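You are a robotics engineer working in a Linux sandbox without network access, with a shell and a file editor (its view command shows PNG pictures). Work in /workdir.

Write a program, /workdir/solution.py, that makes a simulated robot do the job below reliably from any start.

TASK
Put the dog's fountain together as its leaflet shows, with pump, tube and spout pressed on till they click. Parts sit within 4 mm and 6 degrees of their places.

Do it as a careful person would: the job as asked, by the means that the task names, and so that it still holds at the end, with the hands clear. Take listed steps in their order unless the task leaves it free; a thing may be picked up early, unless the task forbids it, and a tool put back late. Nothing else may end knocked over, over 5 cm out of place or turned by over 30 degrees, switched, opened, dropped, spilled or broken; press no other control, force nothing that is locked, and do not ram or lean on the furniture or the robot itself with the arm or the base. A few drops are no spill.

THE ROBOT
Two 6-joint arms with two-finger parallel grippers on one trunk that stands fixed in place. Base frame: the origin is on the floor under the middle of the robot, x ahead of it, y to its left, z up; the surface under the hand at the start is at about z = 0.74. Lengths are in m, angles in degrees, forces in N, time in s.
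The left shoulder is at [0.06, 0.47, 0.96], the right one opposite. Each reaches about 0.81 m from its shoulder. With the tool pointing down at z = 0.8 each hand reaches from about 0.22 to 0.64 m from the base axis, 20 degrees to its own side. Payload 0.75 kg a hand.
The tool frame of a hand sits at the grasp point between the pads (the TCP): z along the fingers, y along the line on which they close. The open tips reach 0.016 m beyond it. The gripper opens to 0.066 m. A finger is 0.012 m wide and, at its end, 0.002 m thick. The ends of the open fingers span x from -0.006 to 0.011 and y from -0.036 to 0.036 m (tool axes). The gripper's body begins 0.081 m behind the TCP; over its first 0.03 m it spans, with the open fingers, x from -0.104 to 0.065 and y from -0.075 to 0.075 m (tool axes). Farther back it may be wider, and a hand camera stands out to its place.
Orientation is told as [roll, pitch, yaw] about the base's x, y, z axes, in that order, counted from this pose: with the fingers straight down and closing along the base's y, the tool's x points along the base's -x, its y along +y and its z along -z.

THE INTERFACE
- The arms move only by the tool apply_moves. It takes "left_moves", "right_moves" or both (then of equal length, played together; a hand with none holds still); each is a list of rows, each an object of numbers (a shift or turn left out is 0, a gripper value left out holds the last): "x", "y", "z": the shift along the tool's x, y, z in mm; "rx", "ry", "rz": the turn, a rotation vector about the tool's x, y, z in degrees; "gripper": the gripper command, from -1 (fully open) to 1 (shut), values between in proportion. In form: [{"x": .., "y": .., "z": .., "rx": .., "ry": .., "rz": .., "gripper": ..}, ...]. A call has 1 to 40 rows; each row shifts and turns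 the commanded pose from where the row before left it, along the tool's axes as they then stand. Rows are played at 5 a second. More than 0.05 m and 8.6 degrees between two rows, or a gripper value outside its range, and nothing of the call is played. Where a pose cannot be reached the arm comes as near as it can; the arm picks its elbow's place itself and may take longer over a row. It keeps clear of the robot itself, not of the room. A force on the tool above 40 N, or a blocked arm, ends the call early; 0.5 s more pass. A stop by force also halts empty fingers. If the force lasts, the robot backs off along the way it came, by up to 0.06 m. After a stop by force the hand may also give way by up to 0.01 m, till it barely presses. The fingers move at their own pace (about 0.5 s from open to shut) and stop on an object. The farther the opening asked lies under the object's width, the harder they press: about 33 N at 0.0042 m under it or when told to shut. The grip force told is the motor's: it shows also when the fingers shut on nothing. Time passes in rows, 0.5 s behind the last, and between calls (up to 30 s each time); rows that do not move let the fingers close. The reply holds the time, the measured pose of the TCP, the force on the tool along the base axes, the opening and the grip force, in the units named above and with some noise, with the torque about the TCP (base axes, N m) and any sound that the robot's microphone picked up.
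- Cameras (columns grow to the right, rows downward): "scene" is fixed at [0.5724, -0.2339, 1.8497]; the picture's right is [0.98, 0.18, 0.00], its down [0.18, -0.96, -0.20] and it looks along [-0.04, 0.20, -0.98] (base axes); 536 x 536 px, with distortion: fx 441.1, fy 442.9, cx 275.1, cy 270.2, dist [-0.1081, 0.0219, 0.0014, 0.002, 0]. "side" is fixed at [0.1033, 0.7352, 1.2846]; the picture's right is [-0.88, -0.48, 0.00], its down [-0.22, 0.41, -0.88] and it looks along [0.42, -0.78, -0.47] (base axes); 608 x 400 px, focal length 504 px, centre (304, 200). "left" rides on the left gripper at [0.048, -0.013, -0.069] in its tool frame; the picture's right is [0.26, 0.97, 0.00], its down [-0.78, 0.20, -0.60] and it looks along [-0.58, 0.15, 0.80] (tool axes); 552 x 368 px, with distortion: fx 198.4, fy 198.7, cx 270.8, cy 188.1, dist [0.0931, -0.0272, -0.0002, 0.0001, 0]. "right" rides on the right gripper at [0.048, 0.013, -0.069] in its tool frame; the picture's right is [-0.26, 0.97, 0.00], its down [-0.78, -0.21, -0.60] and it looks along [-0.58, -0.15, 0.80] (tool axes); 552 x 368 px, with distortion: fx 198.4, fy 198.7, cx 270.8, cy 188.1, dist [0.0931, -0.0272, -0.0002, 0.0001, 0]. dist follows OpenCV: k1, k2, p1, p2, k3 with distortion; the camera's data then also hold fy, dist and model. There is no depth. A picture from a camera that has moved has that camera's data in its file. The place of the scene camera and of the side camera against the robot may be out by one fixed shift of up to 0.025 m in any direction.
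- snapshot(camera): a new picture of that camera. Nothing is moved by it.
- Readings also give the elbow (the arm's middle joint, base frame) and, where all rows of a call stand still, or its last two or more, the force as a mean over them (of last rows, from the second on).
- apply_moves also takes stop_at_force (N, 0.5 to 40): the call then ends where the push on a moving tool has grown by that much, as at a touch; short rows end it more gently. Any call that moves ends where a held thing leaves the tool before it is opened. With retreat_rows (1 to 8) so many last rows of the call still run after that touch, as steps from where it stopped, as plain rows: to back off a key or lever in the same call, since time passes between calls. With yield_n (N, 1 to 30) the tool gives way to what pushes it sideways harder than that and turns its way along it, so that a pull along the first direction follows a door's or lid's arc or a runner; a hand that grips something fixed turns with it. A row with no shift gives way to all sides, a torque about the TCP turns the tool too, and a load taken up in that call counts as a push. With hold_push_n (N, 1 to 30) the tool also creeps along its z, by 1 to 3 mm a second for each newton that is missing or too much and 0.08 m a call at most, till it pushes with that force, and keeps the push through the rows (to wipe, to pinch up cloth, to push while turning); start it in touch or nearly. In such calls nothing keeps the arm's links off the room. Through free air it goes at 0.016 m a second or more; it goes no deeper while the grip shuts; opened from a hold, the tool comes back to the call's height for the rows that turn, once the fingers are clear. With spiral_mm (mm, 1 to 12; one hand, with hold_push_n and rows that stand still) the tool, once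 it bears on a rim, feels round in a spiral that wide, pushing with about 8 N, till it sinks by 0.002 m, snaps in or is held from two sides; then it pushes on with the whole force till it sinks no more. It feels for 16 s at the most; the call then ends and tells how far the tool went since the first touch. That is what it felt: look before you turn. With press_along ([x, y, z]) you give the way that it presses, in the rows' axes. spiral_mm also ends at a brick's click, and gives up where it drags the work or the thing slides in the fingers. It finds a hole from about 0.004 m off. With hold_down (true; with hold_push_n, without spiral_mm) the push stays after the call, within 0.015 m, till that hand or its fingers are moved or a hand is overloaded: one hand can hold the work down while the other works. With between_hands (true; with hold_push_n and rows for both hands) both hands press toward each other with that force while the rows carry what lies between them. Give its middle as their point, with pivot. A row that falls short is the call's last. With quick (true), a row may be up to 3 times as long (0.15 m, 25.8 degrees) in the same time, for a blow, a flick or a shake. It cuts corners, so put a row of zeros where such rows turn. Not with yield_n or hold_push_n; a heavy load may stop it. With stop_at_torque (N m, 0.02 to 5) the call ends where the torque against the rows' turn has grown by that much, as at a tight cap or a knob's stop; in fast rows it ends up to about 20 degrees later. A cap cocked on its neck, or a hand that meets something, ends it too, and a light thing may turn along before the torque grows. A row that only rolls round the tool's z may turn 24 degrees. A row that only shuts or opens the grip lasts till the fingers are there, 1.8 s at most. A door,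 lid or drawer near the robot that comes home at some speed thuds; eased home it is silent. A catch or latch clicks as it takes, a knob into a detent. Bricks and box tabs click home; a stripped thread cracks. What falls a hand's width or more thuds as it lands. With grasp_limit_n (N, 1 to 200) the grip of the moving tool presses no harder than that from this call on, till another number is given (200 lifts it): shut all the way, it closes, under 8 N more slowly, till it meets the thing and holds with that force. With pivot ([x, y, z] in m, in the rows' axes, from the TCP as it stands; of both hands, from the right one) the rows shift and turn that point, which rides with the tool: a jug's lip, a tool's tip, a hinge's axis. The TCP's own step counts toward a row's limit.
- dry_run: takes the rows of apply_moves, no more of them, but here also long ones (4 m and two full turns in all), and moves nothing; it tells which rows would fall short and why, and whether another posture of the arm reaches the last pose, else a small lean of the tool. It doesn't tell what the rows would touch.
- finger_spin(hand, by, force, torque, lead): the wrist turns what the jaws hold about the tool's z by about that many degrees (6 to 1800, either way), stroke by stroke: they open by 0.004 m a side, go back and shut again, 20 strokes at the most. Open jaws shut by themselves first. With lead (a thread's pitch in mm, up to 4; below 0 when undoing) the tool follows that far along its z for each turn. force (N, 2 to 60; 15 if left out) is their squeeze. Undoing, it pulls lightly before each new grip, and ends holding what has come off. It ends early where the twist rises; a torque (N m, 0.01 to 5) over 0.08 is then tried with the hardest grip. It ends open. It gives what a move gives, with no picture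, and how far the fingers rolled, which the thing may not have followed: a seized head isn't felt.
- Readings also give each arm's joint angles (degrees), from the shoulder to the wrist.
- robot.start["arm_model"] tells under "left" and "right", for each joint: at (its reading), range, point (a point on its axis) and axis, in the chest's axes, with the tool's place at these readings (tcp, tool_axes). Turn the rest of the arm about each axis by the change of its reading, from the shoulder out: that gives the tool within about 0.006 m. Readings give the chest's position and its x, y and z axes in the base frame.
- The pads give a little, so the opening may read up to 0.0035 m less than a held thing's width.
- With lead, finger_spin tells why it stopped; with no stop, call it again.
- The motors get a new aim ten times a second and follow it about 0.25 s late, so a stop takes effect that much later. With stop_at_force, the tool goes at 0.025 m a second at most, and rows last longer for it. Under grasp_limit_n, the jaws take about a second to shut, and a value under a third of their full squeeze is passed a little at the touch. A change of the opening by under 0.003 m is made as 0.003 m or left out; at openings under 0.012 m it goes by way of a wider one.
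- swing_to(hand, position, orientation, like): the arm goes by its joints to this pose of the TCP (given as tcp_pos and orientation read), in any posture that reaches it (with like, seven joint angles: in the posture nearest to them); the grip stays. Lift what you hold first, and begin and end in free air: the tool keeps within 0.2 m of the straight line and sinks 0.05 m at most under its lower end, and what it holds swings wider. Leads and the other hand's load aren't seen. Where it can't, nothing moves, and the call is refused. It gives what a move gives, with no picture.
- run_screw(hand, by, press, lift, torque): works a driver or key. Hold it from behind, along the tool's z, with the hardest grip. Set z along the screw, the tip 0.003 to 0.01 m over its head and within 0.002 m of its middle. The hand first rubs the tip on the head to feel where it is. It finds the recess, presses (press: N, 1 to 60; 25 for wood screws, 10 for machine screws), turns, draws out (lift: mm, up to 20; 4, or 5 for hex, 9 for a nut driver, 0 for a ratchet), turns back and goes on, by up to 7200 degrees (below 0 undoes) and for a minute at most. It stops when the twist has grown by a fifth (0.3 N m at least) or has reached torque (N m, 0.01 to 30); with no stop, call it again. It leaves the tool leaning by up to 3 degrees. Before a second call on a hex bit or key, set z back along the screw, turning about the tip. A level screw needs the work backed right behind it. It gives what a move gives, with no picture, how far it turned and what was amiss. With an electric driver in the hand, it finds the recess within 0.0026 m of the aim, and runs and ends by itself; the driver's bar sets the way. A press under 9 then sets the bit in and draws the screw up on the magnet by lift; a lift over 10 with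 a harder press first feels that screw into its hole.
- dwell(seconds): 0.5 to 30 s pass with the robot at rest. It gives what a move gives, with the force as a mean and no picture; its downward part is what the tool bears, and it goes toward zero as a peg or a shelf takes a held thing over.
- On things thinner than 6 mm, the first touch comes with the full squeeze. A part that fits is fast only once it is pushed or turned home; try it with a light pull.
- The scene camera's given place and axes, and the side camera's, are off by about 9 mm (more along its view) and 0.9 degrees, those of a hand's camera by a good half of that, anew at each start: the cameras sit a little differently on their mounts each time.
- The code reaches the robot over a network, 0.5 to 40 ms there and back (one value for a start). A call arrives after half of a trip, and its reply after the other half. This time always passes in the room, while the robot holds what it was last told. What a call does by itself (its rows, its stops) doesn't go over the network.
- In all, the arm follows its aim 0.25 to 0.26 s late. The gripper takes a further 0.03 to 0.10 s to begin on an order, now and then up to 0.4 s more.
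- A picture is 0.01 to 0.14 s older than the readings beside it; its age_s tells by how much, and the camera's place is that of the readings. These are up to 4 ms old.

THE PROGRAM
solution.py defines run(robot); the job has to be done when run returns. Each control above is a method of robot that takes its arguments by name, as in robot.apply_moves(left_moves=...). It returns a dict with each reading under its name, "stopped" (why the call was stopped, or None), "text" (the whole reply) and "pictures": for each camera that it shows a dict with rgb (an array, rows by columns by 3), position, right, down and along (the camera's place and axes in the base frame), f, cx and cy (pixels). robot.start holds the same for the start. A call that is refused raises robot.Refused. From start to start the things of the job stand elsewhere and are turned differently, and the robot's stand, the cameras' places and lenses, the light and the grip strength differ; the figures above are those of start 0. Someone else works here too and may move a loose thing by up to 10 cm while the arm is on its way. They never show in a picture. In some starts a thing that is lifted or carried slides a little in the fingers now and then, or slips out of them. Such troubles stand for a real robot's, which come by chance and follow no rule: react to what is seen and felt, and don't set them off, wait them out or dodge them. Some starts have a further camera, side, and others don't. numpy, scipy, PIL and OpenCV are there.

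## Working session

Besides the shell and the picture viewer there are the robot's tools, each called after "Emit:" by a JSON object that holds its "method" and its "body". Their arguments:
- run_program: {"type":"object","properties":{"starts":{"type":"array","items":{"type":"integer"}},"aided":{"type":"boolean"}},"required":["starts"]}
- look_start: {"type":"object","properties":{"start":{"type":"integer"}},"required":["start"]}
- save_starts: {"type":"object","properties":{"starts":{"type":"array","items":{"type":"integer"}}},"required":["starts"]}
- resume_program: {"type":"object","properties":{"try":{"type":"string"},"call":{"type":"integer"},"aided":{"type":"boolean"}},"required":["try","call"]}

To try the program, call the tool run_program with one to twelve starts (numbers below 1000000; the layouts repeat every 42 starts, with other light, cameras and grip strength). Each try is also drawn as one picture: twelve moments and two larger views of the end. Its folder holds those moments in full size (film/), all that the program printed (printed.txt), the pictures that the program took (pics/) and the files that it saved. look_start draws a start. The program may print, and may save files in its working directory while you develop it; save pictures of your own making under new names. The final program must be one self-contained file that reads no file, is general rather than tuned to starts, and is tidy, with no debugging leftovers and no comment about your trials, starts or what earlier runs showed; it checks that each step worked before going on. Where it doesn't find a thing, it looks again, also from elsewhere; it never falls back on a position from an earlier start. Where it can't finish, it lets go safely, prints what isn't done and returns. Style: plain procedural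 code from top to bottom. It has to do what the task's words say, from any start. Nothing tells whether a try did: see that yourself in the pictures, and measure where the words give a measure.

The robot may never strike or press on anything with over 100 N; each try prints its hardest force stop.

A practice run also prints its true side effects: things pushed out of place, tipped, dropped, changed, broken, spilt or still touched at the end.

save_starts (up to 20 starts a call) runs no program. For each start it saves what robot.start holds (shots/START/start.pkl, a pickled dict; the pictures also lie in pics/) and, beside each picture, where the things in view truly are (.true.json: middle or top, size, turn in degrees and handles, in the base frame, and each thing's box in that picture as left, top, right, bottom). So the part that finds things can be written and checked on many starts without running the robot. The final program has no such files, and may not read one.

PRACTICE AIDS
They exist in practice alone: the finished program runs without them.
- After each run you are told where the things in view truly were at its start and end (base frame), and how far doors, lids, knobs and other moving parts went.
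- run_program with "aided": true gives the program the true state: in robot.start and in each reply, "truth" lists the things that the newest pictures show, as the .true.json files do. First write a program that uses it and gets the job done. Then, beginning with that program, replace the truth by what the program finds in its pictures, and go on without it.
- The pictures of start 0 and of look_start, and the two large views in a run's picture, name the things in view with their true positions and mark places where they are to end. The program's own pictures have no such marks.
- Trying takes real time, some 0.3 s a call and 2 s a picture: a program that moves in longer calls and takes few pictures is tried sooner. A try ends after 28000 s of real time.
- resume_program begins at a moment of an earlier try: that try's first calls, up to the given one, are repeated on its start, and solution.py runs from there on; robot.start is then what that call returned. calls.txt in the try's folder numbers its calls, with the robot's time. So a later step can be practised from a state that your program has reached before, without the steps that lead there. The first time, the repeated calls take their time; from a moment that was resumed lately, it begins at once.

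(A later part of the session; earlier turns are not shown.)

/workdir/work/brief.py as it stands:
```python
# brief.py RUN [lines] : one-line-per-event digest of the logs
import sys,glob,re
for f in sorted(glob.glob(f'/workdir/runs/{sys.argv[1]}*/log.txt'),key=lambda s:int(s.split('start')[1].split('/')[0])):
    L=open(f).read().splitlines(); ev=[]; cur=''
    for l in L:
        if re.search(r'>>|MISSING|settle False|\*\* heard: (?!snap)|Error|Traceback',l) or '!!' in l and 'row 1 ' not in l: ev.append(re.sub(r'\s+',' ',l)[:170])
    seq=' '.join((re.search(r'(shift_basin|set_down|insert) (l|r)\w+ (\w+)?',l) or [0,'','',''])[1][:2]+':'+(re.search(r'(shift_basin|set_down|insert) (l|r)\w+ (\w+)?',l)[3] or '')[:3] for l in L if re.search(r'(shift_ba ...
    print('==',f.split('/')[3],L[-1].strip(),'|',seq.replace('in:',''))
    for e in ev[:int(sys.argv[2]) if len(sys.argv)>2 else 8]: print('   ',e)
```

```bash
cd /workdir/work; cat src/p9_act.py
```

```text
# ---------------------------------------------------------------- handling


def approach(hand, name, grasp):
    """Bring the open jaws down round a thing, looking on the way. Returns the tool's pose in the thing's frame."""
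    take_turn(hand)
    set_jaws(hand, opening_for(name))
    planned = place_of(name) @ grasp
    above = corners_of(name)[:, 2].max() - apply(planned, PINCH)[2] + 0.014
    travel(hand, raised(planned, above + 0.025))
    for height in (above + 0.025, above):
        if not look(hand, name) or gap_between(place_of(name) @ grasp, planned)[0] > 0.02:
            world.parts[name].seen = False
            raise Trouble(f"the {name} is not where it was")
        goal = place_of(name) @ grasp
        if height > above:
            glide(hand, raised(goal, above), 0.01)
        settle(hand, raised(goal, above), PINCH, 1.5 * MM, 4 * MM)
    if sink(hand, goal, PINCH, 2 * MM) > 5 * MM:
        world.shunned.append(goal)
        raise Trouble(f"the fingers do not get down round the {name}")
    settle(hand, goal, PINCH, 0.9 * MM, 1.2 * MM)


def jaws_fit(hand, name):
    if name == "ring":
        return 0.036 < world.arms[hand].width < 0.057
    return abs(world.arms[hand].width + 1.2 * MM - FITTINGS[kind_of(name)].width) < 3 * MM


def pick_up(hand, name, grasp):
    fitting = FITTINGS[kind_of(name)]
    approach(hand, name, grasp)
    if name == "ring":
        # The foam is only nipped; the jaws take a while to come to rest on it.
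        set_jaws(hand, 0, grasp_limit_n=1.5)
        take_readings(world.robot.dwell(seconds=2.5))
    else:
        set_jaws(hand, 0, grasp_limit_n=200)
    if not jaws_fit(hand, name):
        set_jaws(hand, opening_for(name))
        world.parts[name].seen = False
        world.shunned.append(tool_pose(hand))
        raise Trouble(f"the fingers did not get hold of the {name}")
    held = inverse(tool_pose(hand)) @ place_of(name)
    held = shifted(held, [0, -apply(held, [0, 0, fitting.grip])[1], 0])
    world.source = place_of(name)
    new_stay(name, held, CREEP, hand)
    glide(hand, raised(tool_pose(hand), 0.02), 0.005)
    rise(hand)
    check_hold(hand, name, np.r_[np.array([0.6, 0.4, 2.5]) * MM, np.array([1.5, 3, 3]) * DEG])


def check_hold(hand, name, deviation=CREEP):
    """Look at the part in a hand. The jaws tell whether it is still there."""
    loosen(world.parts[name], deviation)
    look(hand, name)
    if not jaws_fit(hand, name):
        raise Trouble(f"the {name} has slipped in the fingers")


def look_at_fountain(hand):
    """Take the fountain's place afresh, as this hand sees it from where it is."""
    loosen(world.parts["basin"], doubt(1.5, 1, 1, 0.7))
    if name := held_by(hand):
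        loosen(world.parts[name], CREEP)
    look(hand, *filter(None, [name]), fountain_top())
    if not world.parts["basin"].seen:
        raise Trouble("the basin is not where it was")


def let_go(hand, name):
    """Open the jaws and draw the hand straight up."""
    pose = place_of(name)
    if name == "ring":
        set_jaws(hand, 0.0585)
        take_readings(world.robot.dwell(seconds=1.5))
    set_jaws(hand, opening_for(name))
    glide(hand, raised(tool_pose(hand), SHAPES[kind_of(name)].height * (name != "basin") / 2 + 0.04), 0.01)
    return pose


def set_down(hand, name, spots=()):
    """Put the part in a hand down on the board: at one of these poses, or else wherever that can be done."""
    plans = (plan_release(hand, name, choice) for choice in chain([spots], askew_places(name), [[world.source]]))
    if not (plan := next(filter(None, plans), None)):
        raise Trouble(f"there is no room to set the {name} down")
    travel(hand, raised(plan.target @ inverse(world.parts[name].pose), 0.03))
    loosen(world.parts[name], CREEP)
    look(hand, name)
    goal, foot = plan.target @ inverse(world.parts[name].pose), world.parts[name].pose[:3, 3]
    sink(hand, goal, foot, -4 * MM)
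    bear_down(hand, goal, foot, 0)
    loosen(new_stay(name, let_go(hand, name), SHIFTS[0]), SHIFTS[0])
    look(hand, name)


def shift_basin(plan):
    """Pinch the basin's wall, lift that side a little and slide it over the board."""
    hand = plan.hand
    approach(hand, "basin", plan.grasp)
    set_jaws(hand, 0, grasp_limit_n=200)
    if not 1.5 * MM < world.arms[hand].width < 9 * MM:
        raise Trouble("the fingers did not get hold of the basin")
    goal = plan.target @ inverse(place_of("basin")) @ tool_pose(hand)
    glide(hand, raised(tool_pose(hand), 0.012), 0.004)
    glide(hand, raised(goal, 0.012), 0.01)
    lead = np.zeros(3)
    for _ in range(2):
        lead += (goal[:3, 3] - tool_pose(hand)[:3, 3]) * [0.9, 0.9, 0]
        follow(hand, [shifted(raised(goal, 0.012), lead)])
    glide(hand, raised(tool_pose(hand), goal[2, 3] - tool_pose(hand)[2, 3]), 0.004)
    new_stay("basin", resting("basin", tool_pose(hand) @ inverse(goal) @ plan.target)[0], doubt(8, 0.3, 0.2, 5))
    let_go(hand, "basin")
    look(hand, "basin")


def aim(name, seat):
    """The tool's pose that brings the held part to its seat, in line with what it goes onto."""
    mate = FITTINGS[kind_of(name)].mate
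    pose = place_of("basin") @ seat
    if mate != "basin":
        top = [seat[0, 3], 0, SHAPES[mate].height]
        off = apply(place_of(mate), top) - apply(place_of("basin") @ FITTINGS[mate].seats[0], top)
        pose = shifted(pose, off * [1, 1, 0])
    return pose @ inverse(world.parts[name].pose)


def feed_in(hand, name, seat, offset):
    """Line the held part up above each opening and lower it. Returns how high above its seat it came to rest."""
    fitting, large = FITTINGS[kind_of(name)], not SHAPES[kind_of(name)].round
    for number, entry in enumerate(fitting.entries):
        if number == 0:
            glide(hand, raised(aim(name, seat), entry + 9 * MM), 0.01)
            check_hold(hand, name)
            goal, foot = shifted(aim(name, seat), offset), world.parts[name].pose[:3, 3]
        elif (height := sink(hand, goal, foot, entry + 7 * MM)) > entry + 10 * MM:
            return height
        settle(hand, raised(goal, entry + 5 * MM), foot, 1.5 * MM if number else 0.5 * MM, 2 * MM, (0.4 if large else 3) * DEG)
    if name == "ring":
        # The nipped ring is too narrow for the pump; let go at its mouth, it rounds out and slides down.
        sink(hand, goal, foot, entry - 1.5 * MM)
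        settle(hand, raised(goal, entry - MM), foot, MM, 2.5 * MM, 5 * DEG)
        return 0
    return sink(hand, goal, foot, -4 * MM)


def press_home(hand, name, seat, clicks):
    """Push harder and harder till the click."""
    goal, foot = aim(name, seat), world.parts[name].pose[:3, 3]
    goal = shifted(goal, (apply(tool_pose(hand), foot) - apply(goal, foot)) * [1, 1, 0])
    for force in range(9, 40, 3):
        if world.clicks > clicks:
            break
        bear_down(hand, goal, foot, force)
    return world.clicks > clicks


def insert(hand, name, seat):
    """Put the part in a hand into its seat."""
    fitting, clicks = FITTINGS[kind_of(name)], world.clicks
    travel(hand, raised(aim(name, seat), max(fitting.entries[0] + 0.025, 0.06)))
    if SHAPES[kind_of(name)].round:
        look_at_fountain(hand)
    for step in range(8):
        offset = about_z(step * 137 * DEG) @ [np.sqrt(step) * MM, 0, 0]
        if feed_in(hand, name, seat, offset) < np.clip(0.6 * fitting.entries[-1], 2.5 * MM, 6 * MM):
            break
    else:
        raise Trouble(f"the {name} does not go in")
    clicked = fitting.clicks and press_home(hand, name, seat, clicks)
    if name != "ring":
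        bear_down(hand, tool_pose(hand) if fitting.clicks else aim(name, seat), world.parts[name].pose[:3, 3], 0)
    if fitting.clicks and not clicked:
        raise Trouble(f"the {name} does not click")
    let_go(hand, name)
    confirm(hand, name, seat)


def off_seat(pose, seat):
    """How far a part is beside and above its seat, both given in the basin's frame."""
    off = apply(pose, [0, 0, 0.01]) - apply(seat, [0, 0, 0.01])
    return np.hypot(off[0], off[1]), abs(off[2])


def confirm(hand, name, seat):
    """Count a part as fitted if it has clicked or is seen to sit in its seat; else it is loose again."""
    seat = pose_of(seat[:3, 3])
    if FITTINGS[kind_of(name)].clicks:
        new_stay(name, seat, doubt(0.3, 0.5, 0.5, 0.1), "basin")
    else:
        loosen(world.parts["basin"], doubt(2, 1, 1, 1))
        new_stay(name, seat, doubt(2, 3, 3, 2), "basin")
        if not (look(hand, name) or look_at(hand, name)):
            del world.parts[name]
            raise Trouble(f"the {name} is not in its seat")
        stay = world.parts[name]
        if max(off_seat(stay.pose, seat)) > 3.4 * MM or tilt_of(stay.pose) > 6 * DEG:
            new_stay(name, place_of(name), doubt(2, 2, 3, 2)).seen = True
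            raise Trouble(f"the {name} does not sit right")
        stay.guess, stay.weight = seat, np.diag(doubt(1.2, 1, 0.5, 1) ** -2)
        solve()
    world.done.append(name)


def tap_ring(plan):
    """Tap the high side of a ring that has wedged on the pump."""
    hand = plan.hand
    take_turn(hand)
    set_jaws(hand, 0, grasp_limit_n=200)
    travel(hand, raised(plan.target, 0.035))
    settle(hand, raised(plan.target, 0.025), FINGERTIPS, 1.2 * MM, 3 * MM, 5 * DEG)
    sink(hand, plan.target, FINGERTIPS, 0)
    glide(hand, raised(tool_pose(hand), 0.055), 0.01)
    set_jaws(hand, OPEN)
    confirm(hand, "ring", FITTINGS["ring"].seats[0])


# ---------------------------------------------------------------- the job

def fetch(name):
    """Take a part in the hand that can fit it, or else do what makes that possible."""
    fitting, place = FITTINGS[kind_of(name)], place_of(name)
    if name in ("pump", "ring", "tube", "tray") and not any(map(over_basin, loose_parts()[1:])):
        coming = ORDER[ORDER.index(name):3 if name != "tray" else None]
        if plan := plan_shift(coming, 1.5 if name in ("pump", "tray") else 5):
            return shift_basin(plan)
    plan = plan_fitting(name, place)
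    moved, relay = name, None
    if tilt_of(place) > (35 if plan else 10) * DEG:
        relay = plan_righting(name)
    elif plan is None or plan.cost > 6 + fitting.relay:
        relay = plan_relay(name, plan.cost if plan else np.inf)
        if not (plan or relay):
            moved, relay = plan_clearing()
    if relay:
        pick_up(relay.hand, moved, relay.grasp)
        return set_down(relay.hand, moved, [relay.target])
    if plan is None:
        raise Trouble(f"there is no way to bring the {name} to its seat")
    if not SHAPES[kind_of(name)].round and not over_basin(name):
        # The part will hide the basin, so look at that first from where the hand will then be.
        take_turn(plan.hand)
        tools = np.array([plan.target @ pose_of(0, about_z(yaw)) @ plan.grasp for yaw in (0, np.pi)])
        travel(plan.hand, raised(tools[np.argmin(effort(plan.hand, tools))], fitting.entries[0] + 0.02))
        look_at_fountain(plan.hand)
    pick_up(plan.hand, name, plan.grasp)


def over_basin(name):
    return beyond_footprint("basin", place_of("basin"), place_of(name)[:3, 3]) < 0


def advance(name):
    """One move on the way to having this part in its place."""
    if "peg" not in world.parts:
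        get_bearings()
    survey()
    pose = inverse(place_of("basin")) @ place_of(name)
    for seat in free_seats(name):
        beside, above = off_seat(pose, seat)
        if max(beside, above) < 3 * MM and tilt_of(pose) < 5 * DEG and not FITTINGS[kind_of(name)].clicks:
            look_at(hand := nearest_hand(place_of(name)[:3, 3]), name)
            return confirm(hand, name, seat)
        if name == "ring" and beside < 7 * MM and tilt_of(pose) < 30 * DEG and (plan := plan_tap()):
            return tap_ring(plan)
    fetch(name)
    if (hand := world.parts[name].base) in HANDS:
        if plan := plan_release(hand, name, [place_of("basin") @ seat for seat in free_seats(name)]):
            return insert(hand, name, inverse(place_of("basin")) @ plan.target)
        world.shunned.append(world.source @ inverse(world.parts[name].pose))
        raise Trouble(f"the {name} cannot be fitted as it is held")


def regroup():
    """After a mishap: put down what a hand still holds, and lift both hands clear."""
    for hand, arm in world.arms.items():
        if (name := held_by(hand)) and arm.width < 1.5 * MM:
            del world.parts[name]
        if name := held_by(hand):
            set_down(hand, name)
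        elif arm.width < 0.01:
            set_jaws(hand, opening_for("basin"))
        rise(hand)
        set_jaws(hand, OPEN)


def attempt(step, *arguments):
    try:
        step(*arguments)
    except (Trouble, world.robot.Refused) as trouble:
        print(f"Trouble: {trouble}.")
        return False
    return True


def build():
    for name in ORDER[len(world.done):]:
        for _ in range(10):
            if name not in world.done and not attempt(advance, name) and not any(attempt(regroup) for _ in range(3)):
                break
        if name not in world.done:
            break
    for hand in HANDS:
        attempt(set_jaws, hand, OPEN)
        attempt(park, hand)
    left = [name for name in ORDER if name not in world.done]
    print(f"Not fitted: {', '.join(left)}." if left else "The fountain is put together.")


def run(robot):
    world.robot = robot
    start_knowledge(robot.start)
    build()
```

```bash
cd /workdir/work; cat src/p7_plan.py
```

```text
# ---------------------------------------------------------------- planning

def fitting(mate, seat, entries, grip, width, reach, relay, clicks=False, sides=(0,)):
    """How a part goes onto its mate, all in mm: the height of its foot above the basin's, the heights above
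    that at which it enters something, the height and width at which it is held, how far beyond the arm's
    easy reach it can be fitted, and the cost of setting it down on the way."""
    return SimpleNamespace(mate=mate, seats=[pose_of([x * MM, 0, seat * MM]) for x in sides], entries=np.array(entries) * MM,
                           grip=grip * MM, width=width * MM, reach=reach * MM, relay=relay, clicks=clicks)


FITTINGS = {"pump": fitting("basin", 6, [4], 19, 39.8, 65, 1.5, clicks=True),
            "ring": fitting("pump", 11, [25], 15, 57.6, 65, 1.5),
            "tube": fitting("pump", 36, [10], 42, 16, 115, 5, clicks=True),
            "tray": fitting("tube", 46, [66, 29], 19, 29.5, 115, 3),
            "filter": fitting("tray", 50.4, [3.5], 13.5, 52, 115, 1.5, sides=(-56, 56)),
            "plate": fitting("tube", 68, [44, 7], 22, 31.5, 125, 3),
            "cap": fitting("tube", 102, [10], 20, 41.5, 125, 1.5, clicks=True)}
ORDER = ("pump", "ring", "tube", "tray", "first filter", "second filter", "plate", "cap")
EASY_REACH = 0.58
MIDDLE = np.array([0.42, 0])                         # of the ground that both hands reach
HAND_BOXES = (((-27, 27), (-80, 80), (-99, -71)), ((40, 67), (-30, 30), (-88, -61)),
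              ((-125, -45), (-35, 35), (-140, -92)), ((-40, 40), (-40, 40), (-200, -110)))
HAND_BODY = np.concatenate([np.stack(np.meshgrid(*[np.linspace(low, high, (high - low) // 18 + 2) for low, high in box]), -1).reshape(-1, 3)
                            for box in HAND_BOXES]) * MM
HEADINGS = np.arange(0, 360, 10) * DEG


def opening_for(name):
    return 0.035 if name == "basin" else min(OPEN, FITTINGS[kind_of(name)].width + 0.018)


def hand_points(width):
    corners = finger_corners(width)
    rings = np.concatenate([corners, (corners + np.roll(corners, 1, axis=2)) / 2], axis=2)
    return np.concatenate([np.linspace(rings[:, :-1], rings[:, 1:], 4, endpoint=False).reshape(-1, 3), HAND_BODY])


def layout(name, pose):
    """Where everything is if this thing is at that pose."""
    carried = {other: pose @ stay.pose for other, stay in world.parts.items() if stay.base == name}
    places = {**{other: place_of(other) for other in world.parts}, **carried, name: pose}
    return {**places, "corners": places["basin"]}


def clearance(tools, width, places):
    """The least gap between the hand at each of these poses and the things in their places."""
    points = np.einsum("nij,pj->npi", tools[:, :3, :3], hand_points(width)) + tools[:, None, :3, 3]
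    gaps = points[..., 2] - (BOARD_TOP - 0.01)
    for name, pose in places.items():
        form, local = SHAPES[kind_of(name)], apply(inverse(pose), points)
        near = (np.abs(local[..., 0]) < form.half[0] + 0.015) & (np.abs(local[..., 1]) < form.half[1] + 0.015)
        near &= local[..., 2] < form.height + 0.015
        gaps[near] = np.minimum(gaps[near], distance_to(kind_of(name), local[near]))
    return gaps.min(1)


def effort(hand, tools, slack=0.0):
    """How awkward these poses are for an arm, which must also be able to come to them from above."""
    lean, q = np.arccos(np.clip(-tools[..., 2, 2], -1, 1)) / DEG, joints_for(hand, tools) / DEG
    costs = (np.maximum(0, stretch(hand, tools) - 0.55) / 0.04) ** 2 + (lean / 30) ** 2 + (q[..., 5] / 110) ** 2 + (q[..., 3] / 50) ** 2
    able = (lean < 58 + 1000 * slack) & reachable(hand, tools, slack) & reachable(hand, raised(tools, 0.05), slack)
    return np.where(able, costs, np.inf)


def pose_costs(hand, tools, width, places, slack=0.0):
    """The cost of each of these poses of the hand, among things in their places. Slack eases the margins."""
    costs = effort(hand, tools, slack)
    for pose in world.shunned:
        likeness = np.sum(tools[..., :3, :3] * pose[:3, :3], axis=(-2, -1)) - 3
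        costs += 4 * np.exp(3 * likeness) * (np.linalg.norm(tools[..., :3, 3] - pose[:3, 3], axis=-1) < 0.02)
    if (able := np.isfinite(costs)).any():
        gaps = clearance(tools[able], width, places)
        costs[able] += np.where(gaps > 1.5 * MM - slack / 2, (np.maximum(0, 9 * MM - gaps) / (4 * MM)) ** 2, np.inf)
    return costs


def grasp_costs(hand, name, pose, grasps):
    """The cost of each way to hold a thing at this pose; a grasp is the tool's pose in the thing's frame."""
    return pose_costs(hand, pose @ grasps, opening_for(name), layout(name, pose))


def grasp_at(point, heading, lean):
    return pose_of(point, hand_axes(heading, lean)) @ pose_of(-PINCH)


def grasps_of(name, pose):
    """By heading and manner. The jaws close across the part's axis; one that has fallen over may be taken
    from any side, and by the very tips."""
    leans, depths = (np.arange(-20, 56, 5), [0]) if tilt_of(pose) < 10 * DEG else (np.arange(-180, 180, 5), [0, -5.5 * MM])
    manners = [grasp_at([0, 0, FITTINGS[kind_of(name)].grip], 0, lean * DEG) @ pose_of([0, 0, depth]) for lean in leans for depth in depths]
    return np.array([pose_of(0, about_z(heading)) for heading in HEADINGS])[:, None] @ manners


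def cheapest(plans):
    return min((plan for plan in plans if plan and np.isfinite(plan.cost)), key=lambda plan: plan.cost, default=None)


def plan_move(name, source, targets):
    """The easiest way to take a part from one pose to any of some others in one hand, or None."""
    grasps, plans = grasps_of(name, source), []
    for hand in HANDS:
        taking = grasp_costs(hand, name, source, grasps)
        manners = np.isfinite(taking).any(0)
        for target in targets if manners.any() else []:
            giving = grasp_costs(hand, name, target, grasps[:, manners])
            giving = giving.min(0) if SHAPES[kind_of(name)].round else np.minimum(giving, np.roll(giving, len(HEADINGS) // 2, 0))
            costs = taking[:, manners] + giving
            best = np.unravel_index(np.argmin(costs), costs.shape)
            plans.append(SimpleNamespace(hand=hand, grasp=grasps[:, manners][best], target=target, cost=costs[best]))
    return cheapest(plans)


def free_seats(name):
    taken = [world.parts[other].pose for other in world.done if kind_of(other) == kind_of(name)]
    return [seat for seat in FITTINGS[kind_of(name)].seats if all(gap_between(seat, pose)[0] > 0.03 for pose in taken)]


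def plan_fitting(name, source):
    """The easiest way from a pose into a free seat, or None."""
    return plan_move(name, source, [place_of("basin") @ seat for seat in free_seats(name)])


def plan_release(hand, name, targets):
    """The easiest way to hold the part in a hand at one of these poses or their like turns, or None."""
    turns = np.array([pose_of(0, about_z(yaw)) for yaw in (HEADINGS if SHAPES[kind_of(name)].round else (0, np.pi))])
    places, plans = layout(name, place_of(name)), []
    del places[name]
    for target in targets:
        costs = pose_costs(hand, target @ turns @ inverse(world.parts[name].pose), opening_for(name), places, 6 * MM)
        plans.append(SimpleNamespace(target=target @ turns[np.argmin(costs)], cost=costs.min()))
    return cheapest(plans)


def room_at(name, places, yaw):
    """The gap that an upright thing would leave to all others at each of these places."""
    form = SHAPES[kind_of(name)]
    gaps = np.full(places.shape[:-1], 0.1)
    for other, stay in world.parts.items():
        if other not in (name, "board") and stay.base is None:
            offsets = corners_of(other)[:, :2] - places[..., None, :]
            gaps = np.minimum(gaps, beyond_footprint(kind_of(name), pose_of(0, about_z(yaw)), offsets).min(-1))
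            gaps = np.minimum(gaps, beyond_footprint(stay.kind, stay.pose, places) - form.half.min())
    return gaps


def strain(distance, kind):
    """A rough cost of working on a part at this distance from the shoulder."""
    share = np.maximum(distance - EASY_REACH, 0) / FITTINGS[kind].reach
    return 3 * share ** 2 + 40 * np.maximum(share - 1, 0)


def free_places(name, aside=False):
    """Poses on the board where a part could stand on its way to the basin, or out of the way; the handiest first."""
    kind, source, places = kind_of(name), place_of(name), GROUND[::8, ::8].reshape(-1, 2)
    form = SHAPES[kind]
    places = places[beyond_footprint("board", place_of("board"), places) < -min(form.half[0] + 0.015, 0.05)]
    first = min(HANDS, key=lambda hand: distance_from(hand, source[:3, 3]))
    rough = np.min([strain(distance_from(hand, places), "pump") + strain(distance_from(hand, place_of("basin")[:3, 3]), kind) for hand in HANDS], axis=0)
    if aside:
        rough = np.where(np.linalg.norm(places - MIDDLE, axis=1) < 0.22, np.inf, 0)
    rough += strain(distance_from(first, places), "cap") + np.linalg.norm(places - source[:2, 3], axis=1)
    choices = []
    for yaw in [0] if form.round else np.arange(0, 180, 20) * DEG:
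        room = room_at(name, places, yaw)
        costs = np.where(room > 0.012, rough + (np.maximum(0, 0.06 - room) / 0.03) ** 2, np.inf)
        for _ in range(6 if form.round else 1):
            best = np.argmin(costs)
            choices.append((costs[best], pose_of([*places[best], BOARD_TOP], about_z(yaw))))
            costs[np.linalg.norm(places - places[best], axis=1) < 0.04] = np.inf
    return [spot for cost, spot in sorted(choices, key=lambda choice: choice[0]) if np.isfinite(cost)]


def plan_relay(name, direct_cost):
    """The easiest way to a free place from which the part is then much easier to fit, or None."""
    plans = []
    for spot in free_places(name):
        if (plan := plan_move(name, place_of(name), [spot])) and (onward := plan_fitting(name, spot)):
            plan.cost += onward.cost
            if onward.cost < direct_cost - 3 and plan.cost < direct_cost + 2:
                plans.append(plan)
    return cheapest(plans)


def plan_clearing():
    """A small part that takes up the ground between the arms, and a way to put it aside; else two Nones."""
    away = {name: np.linalg.norm(place_of(name)[:2, 3] - MIDDLE) for name in ORDER
            if name not in world.done and SHAPES[kind_of(name)].round and name != "tube"}
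    for name in sorted(away, key=away.get):
        if away[name] < 0.2 and (plan := plan_move(name, place_of(name), free_places(name, aside=True))):
            return name, plan
    return None, None


def askew_places(name):
    """Sets of poses at the free places: upright, then leaning ever more. A tube that does not stand, lies."""
    kind, spots = kind_of(name), free_places(name)
    yield spots
    for tilt in () if not SHAPES[kind].round else (90,) if kind == "tube" else (15, 30, 45, 60, 75):
        yield [lying(kind, spot[:3, 3], tilt * DEG, heading) for spot in spots[:3] for heading in HEADINGS[::3]]


def plan_righting(name):
    """The way to a free place that leaves a fallen part the most upright, or ready to be stood up; else None."""
    for spots in askew_places(name):
        if name == "tube":
            onward = [plan_move(name, spot, [pose_of([*spot[:2, 3], BOARD_TOP])]) for spot in spots]
            spots = [spot for spot, plan in zip(spots, onward) if plan and plan.cost < cheapest(onward).cost + 3]
        if plan := plan_move(name, place_of(name), spots):
            return plan
    return None


def plan_tap():
    """A pose with the shut fingers' tips over the high side of the ring, as high as the pump's top."""
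    ring = place_of("ring")
    point = apply(ring, 0.0255 * unit(ring[2, :3] * [1, 1, 0]) + [0, 0, SHAPES["ring"].height])
    point[2] = place_of("pump")[2, 3] + 0.032
    tools = np.array([pose_of(point, hand_axes(heading, lean * DEG)) for heading in HEADINGS for lean in range(-10, 41, 5)]) @ pose_of(-FINGERTIPS)
    places = {name: place_of(name) for name in world.parts if name != "ring"}
    costs = {hand: pose_costs(hand, tools, 0, places) for hand in HANDS}
    return cheapest(SimpleNamespace(hand=hand, target=tools[np.argmin(costs[hand])], cost=costs[hand].min()) for hand in HANDS)


def basin_costs(places, yaw, names):
    """A rough cost of fitting these parts with the basin at each of the places."""
    total = (np.maximum(0, 0.04 - room_at("basin", places, yaw)) / 0.035) ** 2
    for name in names:
        kind, source = kind_of(name), place_of(name)[:3, 3]
        for seat in FITTINGS[kind].seats:
            away = {hand: distance_from(hand, places + (about_z(yaw) @ seat[:3, 3])[:2]) for hand in HANDS}
            ways = [strain(np.maximum(away[hand], distance_from(hand, source)), kind) for hand in HANDS]
            ways += [strain(away[hand], kind) + FITTINGS[kind].relay for hand in HANDS]
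            total += np.min(ways, axis=0) / len(FITTINGS[kind].seats)
    return total


def basin_grasps():
    """Pinches of the basin's wall."""
    x, y = SHAPES["basin"].half - 2 * MM
    walls = [([along, side * y, 0.062], 0) for side in (-1, 1) for along in (-0.05, 0, 0.05)]
    walls += [([side * x, along, 0.062], 90) for side in (-1, 1) for along in (-0.03, 0, 0.03)]
    return np.array([grasp_at(point, (heading + flip) * DEG, lean * DEG)
                     for point, heading in walls for flip in (0, 180) for lean in (-10, 0, 10, 20, 30)])


def plan_shift(names, gain):
    """A slide of the basin to where these parts are easier to fit, if one is worth that much; else None."""
    now = place_of("basin")
    shifts = np.stack(np.meshgrid(*[np.arange(-0.2, 0.201, 0.01)] * 2), -1).reshape(-1, 2)
    shifts = shifts[beyond_footprint("board", place_of("board"), now[:2, 3] + shifts) < -0.04]
    present = basin_costs(now[None, :2, 3], yaw_of(now), names)[0]
    least_room = min(0.012, room_at("basin", now[None, :2, 3], yaw_of(now))[0] - MM)
    choices = []
    for swing in np.arange(-45, 46, 15) * DEG:
        costs = basin_costs(now[:2, 3] + shifts, yaw_of(now) + swing, names) + 3 * np.linalg.norm(shifts, axis=1) + 0.7 * abs(swing)
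        free = np.flatnonzero(costs < present - gain)
        for share in np.linspace(1, 0.1, 10):
            free = free[room_at("basin", now[:2, 3] + share * shifts[free], yaw_of(now) + share * swing) > (0.012 if share == 1 else least_room)]
        choices += [(costs[i], pose_of(now[:3, 3] + [*shifts[i], 0], about_z(swing) @ now[:3, :3])) for i in free]
    grasps = basin_grasps()
    off_middle = np.abs(grasps @ np.r_[PINCH, 1])[:, :2].min(1)
    taking = {hand: grasp_costs(hand, "basin", now, grasps) + off_middle / 0.05 for hand in HANDS}
    for _, target in sorted(choices, key=lambda choice: choice[0])[:150]:
        plans = []
        for hand in HANDS:
            if len(able := np.flatnonzero(np.isfinite(taking[hand]))):
                costs = taking[hand][able] + grasp_costs(hand, "basin", target, grasps[able])
                plans.append(SimpleNamespace(hand=hand, grasp=grasps[able[np.argmin(costs)]], target=target, cost=costs.min()))
        if plan := cheapest(plans):
            return plan
    return None
```

```bash
cd /workdir/work; cat src/p2_shapes.py
```

```text
# ---------------------------------------------------------------- the shapes of the parts

CELL, RIM = 0.25 * MM, 45 * MM                       # grid and margin of the distance tables
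ANY, DARK, BLUE, INDIGO = np.array([[0, 0, 0], [1, 0, 0], [0, 1, 0], [0, 0.8, 0.7]])


def lathe(profile, core=(0, 0), at=(0, 0)):
    """A profile swept round a rectangle, or round a point if the core is left out; all in mm.

    The profile lists radius and height, outward along the foot and back along the top. Letters mark the
    corners that show in pictures: o as the outline, in the part's own tone; s as an outline in any tone;
    w as the edge of a darker wall; h as the edge of a darker middle. A single corner is a mere marking.
    """
    corners = [item.split() for item in profile.split(",")]
    radius, height = np.array([corner[:2] for corner in corners], float).T * MM
    core = np.array(core) * MM
    count = int(np.clip(radius.max() / (2.5 * MM), 2, 9))
    bases, angles = [], []
    for quarter, signs in enumerate(([1, 1], [-1, 1], [-1, -1], [1, -1])):
        first, last = core * signs, core * [-signs[1], signs[0]]
        length = int(min(np.linalg.norm(last - first) / (6.5 * MM), 24))
        bases += [first] * count + [first + (last - first) * (i + 0.5) / length for i in range(length)]
        angles += [quarter + (i + 0.5) / count for i in range(count)] + [quarter + 1] * length
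    angles = np.array(angles) * np.pi / 2
    body = SimpleNamespace(radius=radius, height=height, core=core, at=np.array(at) * MM, table=None,
                           marks=["".join(corner[2:]) for corner in corners],
                           bases=np.c_[np.array(bases) + np.array(at) * MM, 0 * angles],
                           outward=np.c_[np.cos(angles), np.sin(angles), 0 * angles])
    if len(corners) > 1:
        solid = np.zeros((int((height.max() + 2 * RIM) / CELL), int((radius.max() + 2 * RIM) / CELL)), np.uint8)
        polygon = (np.c_[np.where(radius > 0, radius, -RIM), height] + RIM) / CELL
        cv2.fillPoly(solid, [np.round(polygon).astype(np.int32)], 1)
        body.table = CELL * (cv2.distanceTransform(1 - solid, cv2.DIST_L2, 5) - cv2.distanceTransform(solid, cv2.DIST_L2, 5))
    return body


def shape(tone, *bodies):
    """A part, with its origin in the middle of its foot."""
    main = bodies[0]
    return SimpleNamespace(tone=tone, bodies=bodies, core=main.core, radius=main.radius.max(), round=not main.core.any(),
                           hull=np.concatenate(main.bases + main.radius.max() * main.outward + np.array([[[0, 0, 0]], [[0, 0, main.height.max()]]])),
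                           flesh=main.bases + main.radius.mean() * main.outward + [0, 0, main.height.mean()],
                           half=main.core + main.radius.max(), height=max(body.height.max() for body in bodies))


SHAPES = {
    "basin": shape(BLUE, lathe("0 0, 13 0.5, 16.3 3, 16.6 73.3 ow, 15.7 74.6 o, 13.6 75, 12.6 74 w, 12.6 6, 0 6", (88.3, 58.3)),
                   lathe("20.4 6 w, 24.6 6 w, 24.3 10 w, 21.5 9.3 w"),
                   lathe("0 38, 1 38, 1 46, 0 46", (6, 40), (94, 0)), lathe("0 38, 1 38, 1 46, 0 46", (6, 40), (-94, 0))),
    "pump": shape(DARK, lathe("0 0, 19.9 0.6 o, 19.9 27.8 o, 18.1 29.7 o, 5.3 30 sw, 5.2 39 s, 4.3 39.7 s, 0 40")),
    "ring": shape(INDIGO, lathe("20.8 1.5 o, 22 0, 26.5 0 o, 28.8 1.7 o, 28.8 19.8 o, 26.5 22 o, 22 22, 20.8 20.4 ow")),
    "tube": shape(ANY, lathe("5.7 0 h, 8 0 o, 8 76 ow, 5.7 75.6 h")),
    "tray": shape(ANY, lathe("0 0, 11 0, 10.9 17.9 ow, 8.5 17.8 w, 8.5 4.4, 0 4.4", (87, 57)),
                  lathe("9.4 4.4, 15 4.7 w, 14.6 23.9 w, 9.4 23.9 h"),
                  *[lathe("27.5 4.4, 30 4.4, 29.9 7.6 w, 27.8 7 w", at=(x, 0)) for x in (-56, 56)],
                  *[lathe("1.5 4.8 h", (0, 14.5), (x + 7 * i, 0)) for x in (-56, 56) for i in range(-2, 3)]),
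    "filter": shape(DARK, lathe("0 0, 25.9 0.5 o, 26 14.1 o, 0 14.4"), lathe("21.9 15.2 h")),
    "plate": shape(ANY, lathe("0 0, 9 0, 9 7, 16.2 6.9 o, 16.5 9.9 o, 0 10", (89.6, 59.6)),
                   lathe("10 10, 15.9 10.1 sw, 15.7 24.6 sw, 9.8 24.5 h"),
                   *[lathe("2.5 10 h", at=(x, 18 * i)) for x in (-85, 85) for i in range(-2, 3)]),
    "cap": shape(BLUE, lathe("8.3 0, 12.6 0 o, 12.6 10.3 o, 20.6 10.3 o, 20.9 20 o, 19.3 21.8 o, 12 25.3 o, 4 26.6 o, 0 26.6, 0 10, 8.3 10"),
                 lathe("3.4 26.7 h")),
    "board": shape(-BLUE, lathe("0 -10, 1 -10 o, 1 0 o, 0 0", (164, 429))),
    "corners": shape(ANY, lathe("0 0, 6 0, 6 1, 0 1", (101, 71)),      # of the basin, given a wider berth
                     *[lathe("0 0, 6 0, 6 75, 0 75", at=(x, y)) for x in (-101, 101) for y in (-71, 71)]),
    "peg": shape(ANY, lathe("0 0, 5.5 0, 5.5 8, 0 8")),
}


def distance_to(kind, points):
    """From points in a part's own frame to its surface; below zero inside."""
    nearest = np.full(points.shape[:-1], RIM)
    for body in SHAPES[kind].bodies:
        if body.table is not None:
            radius = np.hypot(np.maximum(np.abs(points[..., 0] - body.at[0]) - body.core[0], 0),
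                              np.maximum(np.abs(points[..., 1] - body.at[1]) - body.core[1], 0))
            rows = np.clip((points[..., 2] + RIM) / CELL + 0.5, 0, body.table.shape[0] - 1).astype(int)
            columns = np.minimum((radius + RIM) / CELL + 0.5, body.table.shape[1] - 1).astype(int)
            nearest = np.minimum(nearest, body.table[rows, columns])
    return nearest


def lying(kind, point, tilt, heading):
    """The pose of a round part that leans toward a heading, with its middle over a point on the floor."""
    form, axes = SHAPES[kind], about_z(heading) @ about_y(tilt)
    lowest = min(np.min(body.height * np.cos(tilt) - body.radius * np.sin(tilt)) for body in form.bodies)
    return pose_of(point - np.r_[axes[:2, 2] * form.height / 2, lowest], axes)


def beyond_footprint(kind, pose, points):
    """How far points lie outside of an upright part, seen from above."""
    form = SHAPES[kind]
    over = np.abs((points[..., :2] - pose[:2, 3]) @ about_z(yaw_of(pose))[:2, :2]) - form.core
    return np.linalg.norm(np.maximum(over, 0), axis=-1) + np.minimum(over.max(-1), 0) - form.radius


def blocked(kind, points, eye, margin):
    """Which of the points a part hides from the eye, all in its own frame."""
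    form = SHAPES[kind]
    rays = eye - points + 1e-9
    bounds = (np.array([np.r_[-form.half, 0] - margin, np.r_[form.half, form.height] + margin])[:, None] - points) / rays
    first, last = np.maximum(bounds.min(0).max(1), 0), np.minimum(bounds.max(0).min(1), 1)
    hidden = first < last
    if hidden.any():
        count = int(((last - first) * np.linalg.norm(rays, axis=1))[hidden].max() / (1.6 * MM)) + 2
        shares = np.linspace(first[hidden], last[hidden], count)[..., None]
        hidden[hidden] = distance_to(kind, points[hidden] + shares * rays[hidden]).min(0) < margin
    return hidden


def edge_samples(points, tangents, sides, tone):
    """Rows of: a point, the edge's direction there, the side away from the tone, the tone."""
    return np.stack(np.broadcast_arrays(points, tangents, sides, tone), axis=1)


def edges_of(kind, eye):
    """Samples of the edges that a part shows to an eye, in its own frame."""
    form, up, samples = SHAPES[kind], np.array([0, 0, 1.0]), []
    for body in form.bodies:
        points = body.bases + body.radius[:, None, None] * body.outward + body.height[:, None, None] * up
        tangents = np.cross(up, body.outward)
        slopes = unit(np.c_[np.roll(body.height, -1) - body.height, body.radius - np.roll(body.radius, -1)])
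        normals = slopes[:, :1, None] * body.outward + slopes[:, 1:, None] * up
        facing = np.sum(normals * unit(eye - points), axis=2)
        for i, marks in enumerate(body.marks):
            wall = i if abs(slopes[i, 0]) > abs(slopes[i - 1, 0]) else i - 1
            tone = form.tone if "o" in marks else ANY
            if "o" in marks or "s" in marks:
                samples.append(edge_samples(points[i], tangents, normals[i] + normals[i - 1], tone)[facing[i] * facing[i - 1] < 0])
            if "w" in marks:
                away = points[i] - points[(i + 1) % len(points) if wall == i else wall]
                samples.append(edge_samples(points[i], tangents, unit(away), DARK)[facing[wall] > 0.25])
            if "h" in marks and (slopes[i, 1] + slopes[i - 1, 1] < 0) == (eye[2] < body.height[i]):
                samples.append(edge_samples(points[i], tangents, body.outward, DARK))
            if ("o" in marks or "s" in marks) and body.marks[(i + 1) % len(points)] and slopes[i, 0] > 0.1:
                # Where a side wall turns away from the eye.
                for j in np.flatnonzero(facing[i] * np.roll(facing[i], 1) < 0):
                    share = facing[i, j] / (facing[i, j] - facing[i, j - 1])
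                    outward = unit(body.outward[j] * (1 - share) + body.outward[j - 1] * share)
                    first, last = body.bases[j] + body.radius[i:i + 2, None] * outward + body.height[i:i + 2, None] * up
                    count = int(np.linalg.norm(last - first) / (3.5 * MM)) + 1
                    line = first + (last - first) * (np.arange(count)[:, None] + 0.5) / count
                    samples.append(edge_samples(line, unit(last - first), slopes[i, 0] * outward + slopes[i, 1] * up, tone))
    samples = np.concatenate(samples)
    return samples[~blocked(kind, samples[:, 0], eye, -0.6 * MM)]


# Cross sections of a finger in mm: z, x from and to, y from and to (counted from the face of its tip).
FINGER = np.array([(16, -3.3, 7.8, 0, 2), (-13, -11, 11, 1.9, 17), (-38, -18, 21, 3.5, 27.5), (-50, -22, 27, 4, 28),
                   (-62, -23, 26, 4.5, 27), (-76, -23, 22, 5, 26)]) * MM


def finger_corners(width):
    """By finger, cross section and corner, in the tool's frame."""
    z, x0, x1, y0, y1 = FINGER.T
    corners = np.array([[x0, y0, z], [x1, y0, z], [x1, y1, z], [x0, y1, z]]).transpose(2, 0, 1) + [0, width / 2, 0]
    return np.array([corners, corners * [1, -1, 1]])


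def finger_edges(width):
    """Samples of the fingers' outline as their own camera sees it."""
    samples = []
    for corners, sign in zip(finger_corners(width), (1, -1)):
        for first, last, side, count in ((corners[0, 2], corners[1, 2], (1, sign, 0), 14), (corners[0, 0], corners[0, 1], (0, -sign, 0), 8),
                                         (corners[0, 0], corners[2, 0], (0, -sign, 0), 14)):
            line = first + (last - first) * np.linspace(0.1, 0.9, count)[:, None]
            samples.append(edge_samples(line, unit(last - first), np.array(side, float), DARK))
    return np.concatenate(samples)
```

```bash
cd /workdir/work; python3 brief.py 033 6; sed -n '/advance ring/,$p' ../runs/033_start17/log.txt | cut -c1-190 | head -70
```

```text
== 033_start2 553 end t=651 real=810 cpu=45 | sh: pum rin tub se:tra tra se:fir fir sec pla cap
     156 >> Trouble: the ring does not sit right.
     553 >> The fountain is put together.
== 033_start6 475 end t=555 real=715 cpu=33 | pum rin tub tra fir sec pla cap
     127 >> Trouble: the ring does not sit right.
     316 settle False [-0.2 -0.5 0.9] yaw -0.0 ang 0.9 T[-58.5 1.2] z89 t0 T[53.6 -0.4] z50 t0
     437 settle False [-0.4 -0. -0.7] yaw 0.2 ang 0.4 T[-1.8 1.3] z115 t1
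     475 >> The fountain is put together.
== 033_start7 507 end t=620 real=786 cpu=47 | pum rin tub se:sec sh: sh: tra fir sec pla cap
     113 >> Trouble: the ring does not sit right.
     245 look #40 r MISSING basi:0.63/12/27[ 32.7 -15.6 -1.6] T[443. -16. 787.] t0
     507 >> The fountain is put together.
== 033_start15 447 end t=548 real=706 cpu=33 | pum rin tub sh: tra fir sec pla cap
     126 settle False [-0.5 -0.2 -2.3] yaw 0.0 ang 0.5 T[ 1.2 -0.7] z37 t1
     447 >> The fountain is put together.
== 033_start17 341 end t=431 real=524 cpu=28 | sh: pum rin
     179 >> Trouble: the ring does not sit right.
     196 >> Trouble: the ring does not sit right.
     215 >> Trouble: the ring does not sit right.
     232 >> Trouble: the ring does not sit right.
     249 >> Trouble: the ring does not sit right.
     267 >> Trouble: the ring does not sit right.
== 033_start18 486 end t=584 real=701 cpu=44 | sh: se:pum pum rin rin
     190 >> Trouble: the ring does not sit right.
     209 >> Trouble: the ring does not sit right.
     228 >> Trouble: the ring does not sit right.
     249 >> Trouble: the ring does not sit right.
     297 look #46 r MISSING ba pl | off[ 0. 0. 11.] t0.0 T[ 9.6 -14.1] z-2 t49
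     300 >> Trouble: the ring does not sit right.
== 033_start19 495 end t=612 real=783 cpu=41 | sh: se:pum pum rin tub sh: tra fir sec pla cap
     140 settle False [ 1. 0.1 -0.7] yaw 0.0 ang 0.3 T[0. 0.] z14 t0
     386 look #63 r MISSING tr ba tu | in[ 0.2 0.3 12.7] t0.4 T[55.7 -1. ] z50 t0 T[-58.9 0.9] z59 t1
     495 >> The fountain is put together.
== 033_start22 584 end t=723 real=894 cpu=57 | pum rin tub sh: tra fir sec pla se:cap cap
     40 look #11 r MISSING pl ba
     43 look #12 r MISSING pl ba cap:0.47/10/11[-19.7 20.3 6.9]
     145 >> Trouble: the ring does not sit right.
     166 >> Trouble: the ring does not sit right.
     184 >> Trouble: the ring does not sit right.
     203 >> Trouble: the ring does not sit right.
 130 advance ring t=176 cpu=19
 134   pick_up right ring lean 10 at [ 280.8 -272.9  749.9]
 139     look #25 r ok  ring:0.77/79/1[ 0.4 -0.  -0.9] pl ba tr tu T[ 286. -272.  761.] t0
 145     look #26 r ok  ring:0.81/84/1[ 0.5 -0.1 -0.7] pl ba tu tr T[ 286. -272.  761.] t0
 160     look #27 r ok  ring:0.77/62/5[ 1.1  0.6 -1.4] pl ba tr pu | in[ 0.   0.1 14.6] t3.5 T[ 292. -270.  869.] t1
 160   pick_up w=50.4
 160   insert right ring d=0.583
 164     look #28 r ok  basi:0.65/40/1[-0.1  0.4  0.8] ring:0.62/52/0[ 0.3  0.1 -0.4] pu | in[ 0.   0.  14.9] t0.9 T[-0.3  3.1] z65 t3 T[ 533. -123.  787.] t0
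 167     look #29 r ok  ba ring:0.55/46/1[ 0.5  0.2 -0.7] pu | in[-0.   0.  15.1] t0.5 T[-0.7  1.2] z40 t3
 170     settle True [-0.3  0.3  0.6] yaw 0.0 ang 0.2 T[ 1.  -0.2] z39 t2
 173     settle True [ 0.3 -0.4  1.4] yaw -0.0 ang 0.0 T[ 0.5 -2.2] z38 t2
 174     jaws 58.2  T[ 0.3 -3.1] z15 t18
 176     jaws 66.0  T[-0.7 -2.9] z12 t21
 179     look #30 r ok  ba ring:0.78/64/53[-0.1 -0.1  0.7] ring:0.79/67/27[-0.3 -0.1  0.9] ring:0.78/66/36[-0.2 -0.1  0.9] ring:0.79/67/6[-0.4 -0.1  1.1] pu | off[-0.  -0.1 25.4] t19.0 T[-0.
 179 >> Trouble: the ring does not sit right.
 179 regroup [66.0, 66.0]
 181 advance ring t=235 cpu=21
 184   tap_ring right 2.9 T[-0.7 -2.9] z12 t21
 188     settle True [0.7 0.5 1.4] yaw -0.1 ang 0.3
 192     sink [ 0.4  0.4 18.4] F[-7.  -5.6 12. ]
 196     look #32 r ok  ba pl ring:0.63/51/27[-4.5 -2.7 10.9] ring:0.47/34/13[0.9 0.9 1. ] tr | off[ 1.3 -4.9 13.1] t0.7 T[ 0.3 -3.1] z12 t21
 196 >> Trouble: the ring does not sit right.
 196 regroup [66.0, 65.8]
 198 advance ring t=256 cpu=22
 201   tap_ring right 2.2 T[ 0.3 -3.1] z12 t21
 207     settle True [-0.4 -0.3 -1.7] yaw 0.1 ang 0.5
 211     sink [ 0.5  0.1 17.4] F[-13.  -10.2  12.7]
 215     look #34 r ok  ba ring:0.65/54/34[0.2 0.3 0.6] ring:0.76/58/21[-0.6 -0.3  1.9] pu | off[ 0.5 -1.1 22.8] t18.0 T[-0.9 -3.9] z11 t22
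 215 >> Trouble: the ring does not sit right.
 215 regroup [66.0, 66.0]
 217 advance ring t=278 cpu=23
 220   tap_ring right 2.9 T[-0.9 -3.9] z11 t22
 224     settle True [-0.2 -0.5 -0.2] yaw 0.1 ang 0.3
 228     sink [ 1.1  0.1 19. ] F[-7.8 -5.8 11.6]
 232     look #36 r ok  ba pl ring:0.52/39/8[ 0.2  0.3 -0.3] tr pu | off[ 1.4 -5.7 16.5] t2.6 T[ 0.1 -4.1] z11 t22
 232 >> Trouble: the ring does not sit right.
 232 regroup [66.0, 65.8]
 234 advance ring t=299 cpu=23
 237   tap_ring right 2.4 T[ 0.1 -4.1] z11 t22
 241     settle True [ 0.  -0.  -0.6] yaw 0.0 ang 0.3
 245     sink [ 0.8  2.4 15.8] F[-3.1 -2.3 10.8]
 249     look #38 r ok  ba pl ring:0.68/56/32[-0.1  0.2  1. ] ring:0.75/58/22[-0.7  0.1  2. ] tr | off[-0.5 -1.  22.8] t16.6 T[ 0.1 -4.1] z12 t22
 249 >> Trouble: the ring does not sit right.
 249 regroup [66.0, 66.0]
 251 advance ring t=320 cpu=24
 254   tap_ring right 2.9 T[ 0.1 -4.1] z12 t22
 258     settle True [ 0.4 -0.6  2.6] yaw -0.1 ang 0.3
 263     sink [ 0.7 -0.1 18. ] F[-13.6 -10.1  14. ]
 267     look #40 r ok  ba pl ring:0.65/55/31[-4.6 -2.9 10.8] ring:0.49/35/14[0.9 0.8 0.7] tr | off[ 1.5 -4.9 13.1] t0.6 T[-0.9 -3.9] z12 t22
 267 >> Trouble: the ring does not sit right.
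 267 regroup [66.0, 65.8]
 269 advance ring t=342 cpu=25
 272   tap_ring right 2.3 T[-0.9 -3.9] z12 t22
 276     settle True [-0.4 -0.7 -2.4] yaw -0.3 ang 0.5
 280     sink [ 1.  -0.3 17.5] F[-10.2  -7.3  12.1]
 284     look #42 r ok  ba pl ring:0.64/55/30[-0.1 -0.1  1.3] ring:0.72/57/20[-0.8 -0.2  2.1] tr pu | off[ 0.3 -1.2 22.4] t16.0 T[-0.9 -3.9] z12 t22
 284 >> Trouble: the ring does not sit right.
 284 regroup [66.0, 66.0]
 286 advance ring t=363 cpu=25
 289   tap_ring right 2.9 T[-0.9 -3.9] z12 t22
 294     settle True [-0.   0.7 -1.2] yaw 0.1 ang 0.3
 298     sink [ 1.2  0.3 18.5] F[-1.3  0.  11.1]
 302     look #44 r ok  ba pl ring:0.61/51/27[-4.7 -2.5 10.8] ring:0.46/34/13[0.7 0.6 1. ] tr | off[ 1.2 -4.9 13.1] t0.6 T[-0.9 -3.9] z12 t21
 302 >> Trouble: the ring does not sit right.
 302 regroup [66.0, 66.0]
 304 advance ring t=385 cpu=26
 307   tap_ring right 2.3 T[-0.9 -3.9] z12 t21
 311     settle True [ 0.4 -1.  -0.2] yaw -0.4 ang 0.9
 315     sink [ 1.2 -0.3 17.2] F[-7.5 -5.5 12.6]
 319     look #46 r ok  ba pl ring:0.65/56/28[-4.5 -2.8  9.8] ring:0.46/31/12[ 1.5  1.4 -0.7] tr pu | off[ 1.9 -5.1 13.6] t0.7 T[-0.9 -3.9] z12 t21
```

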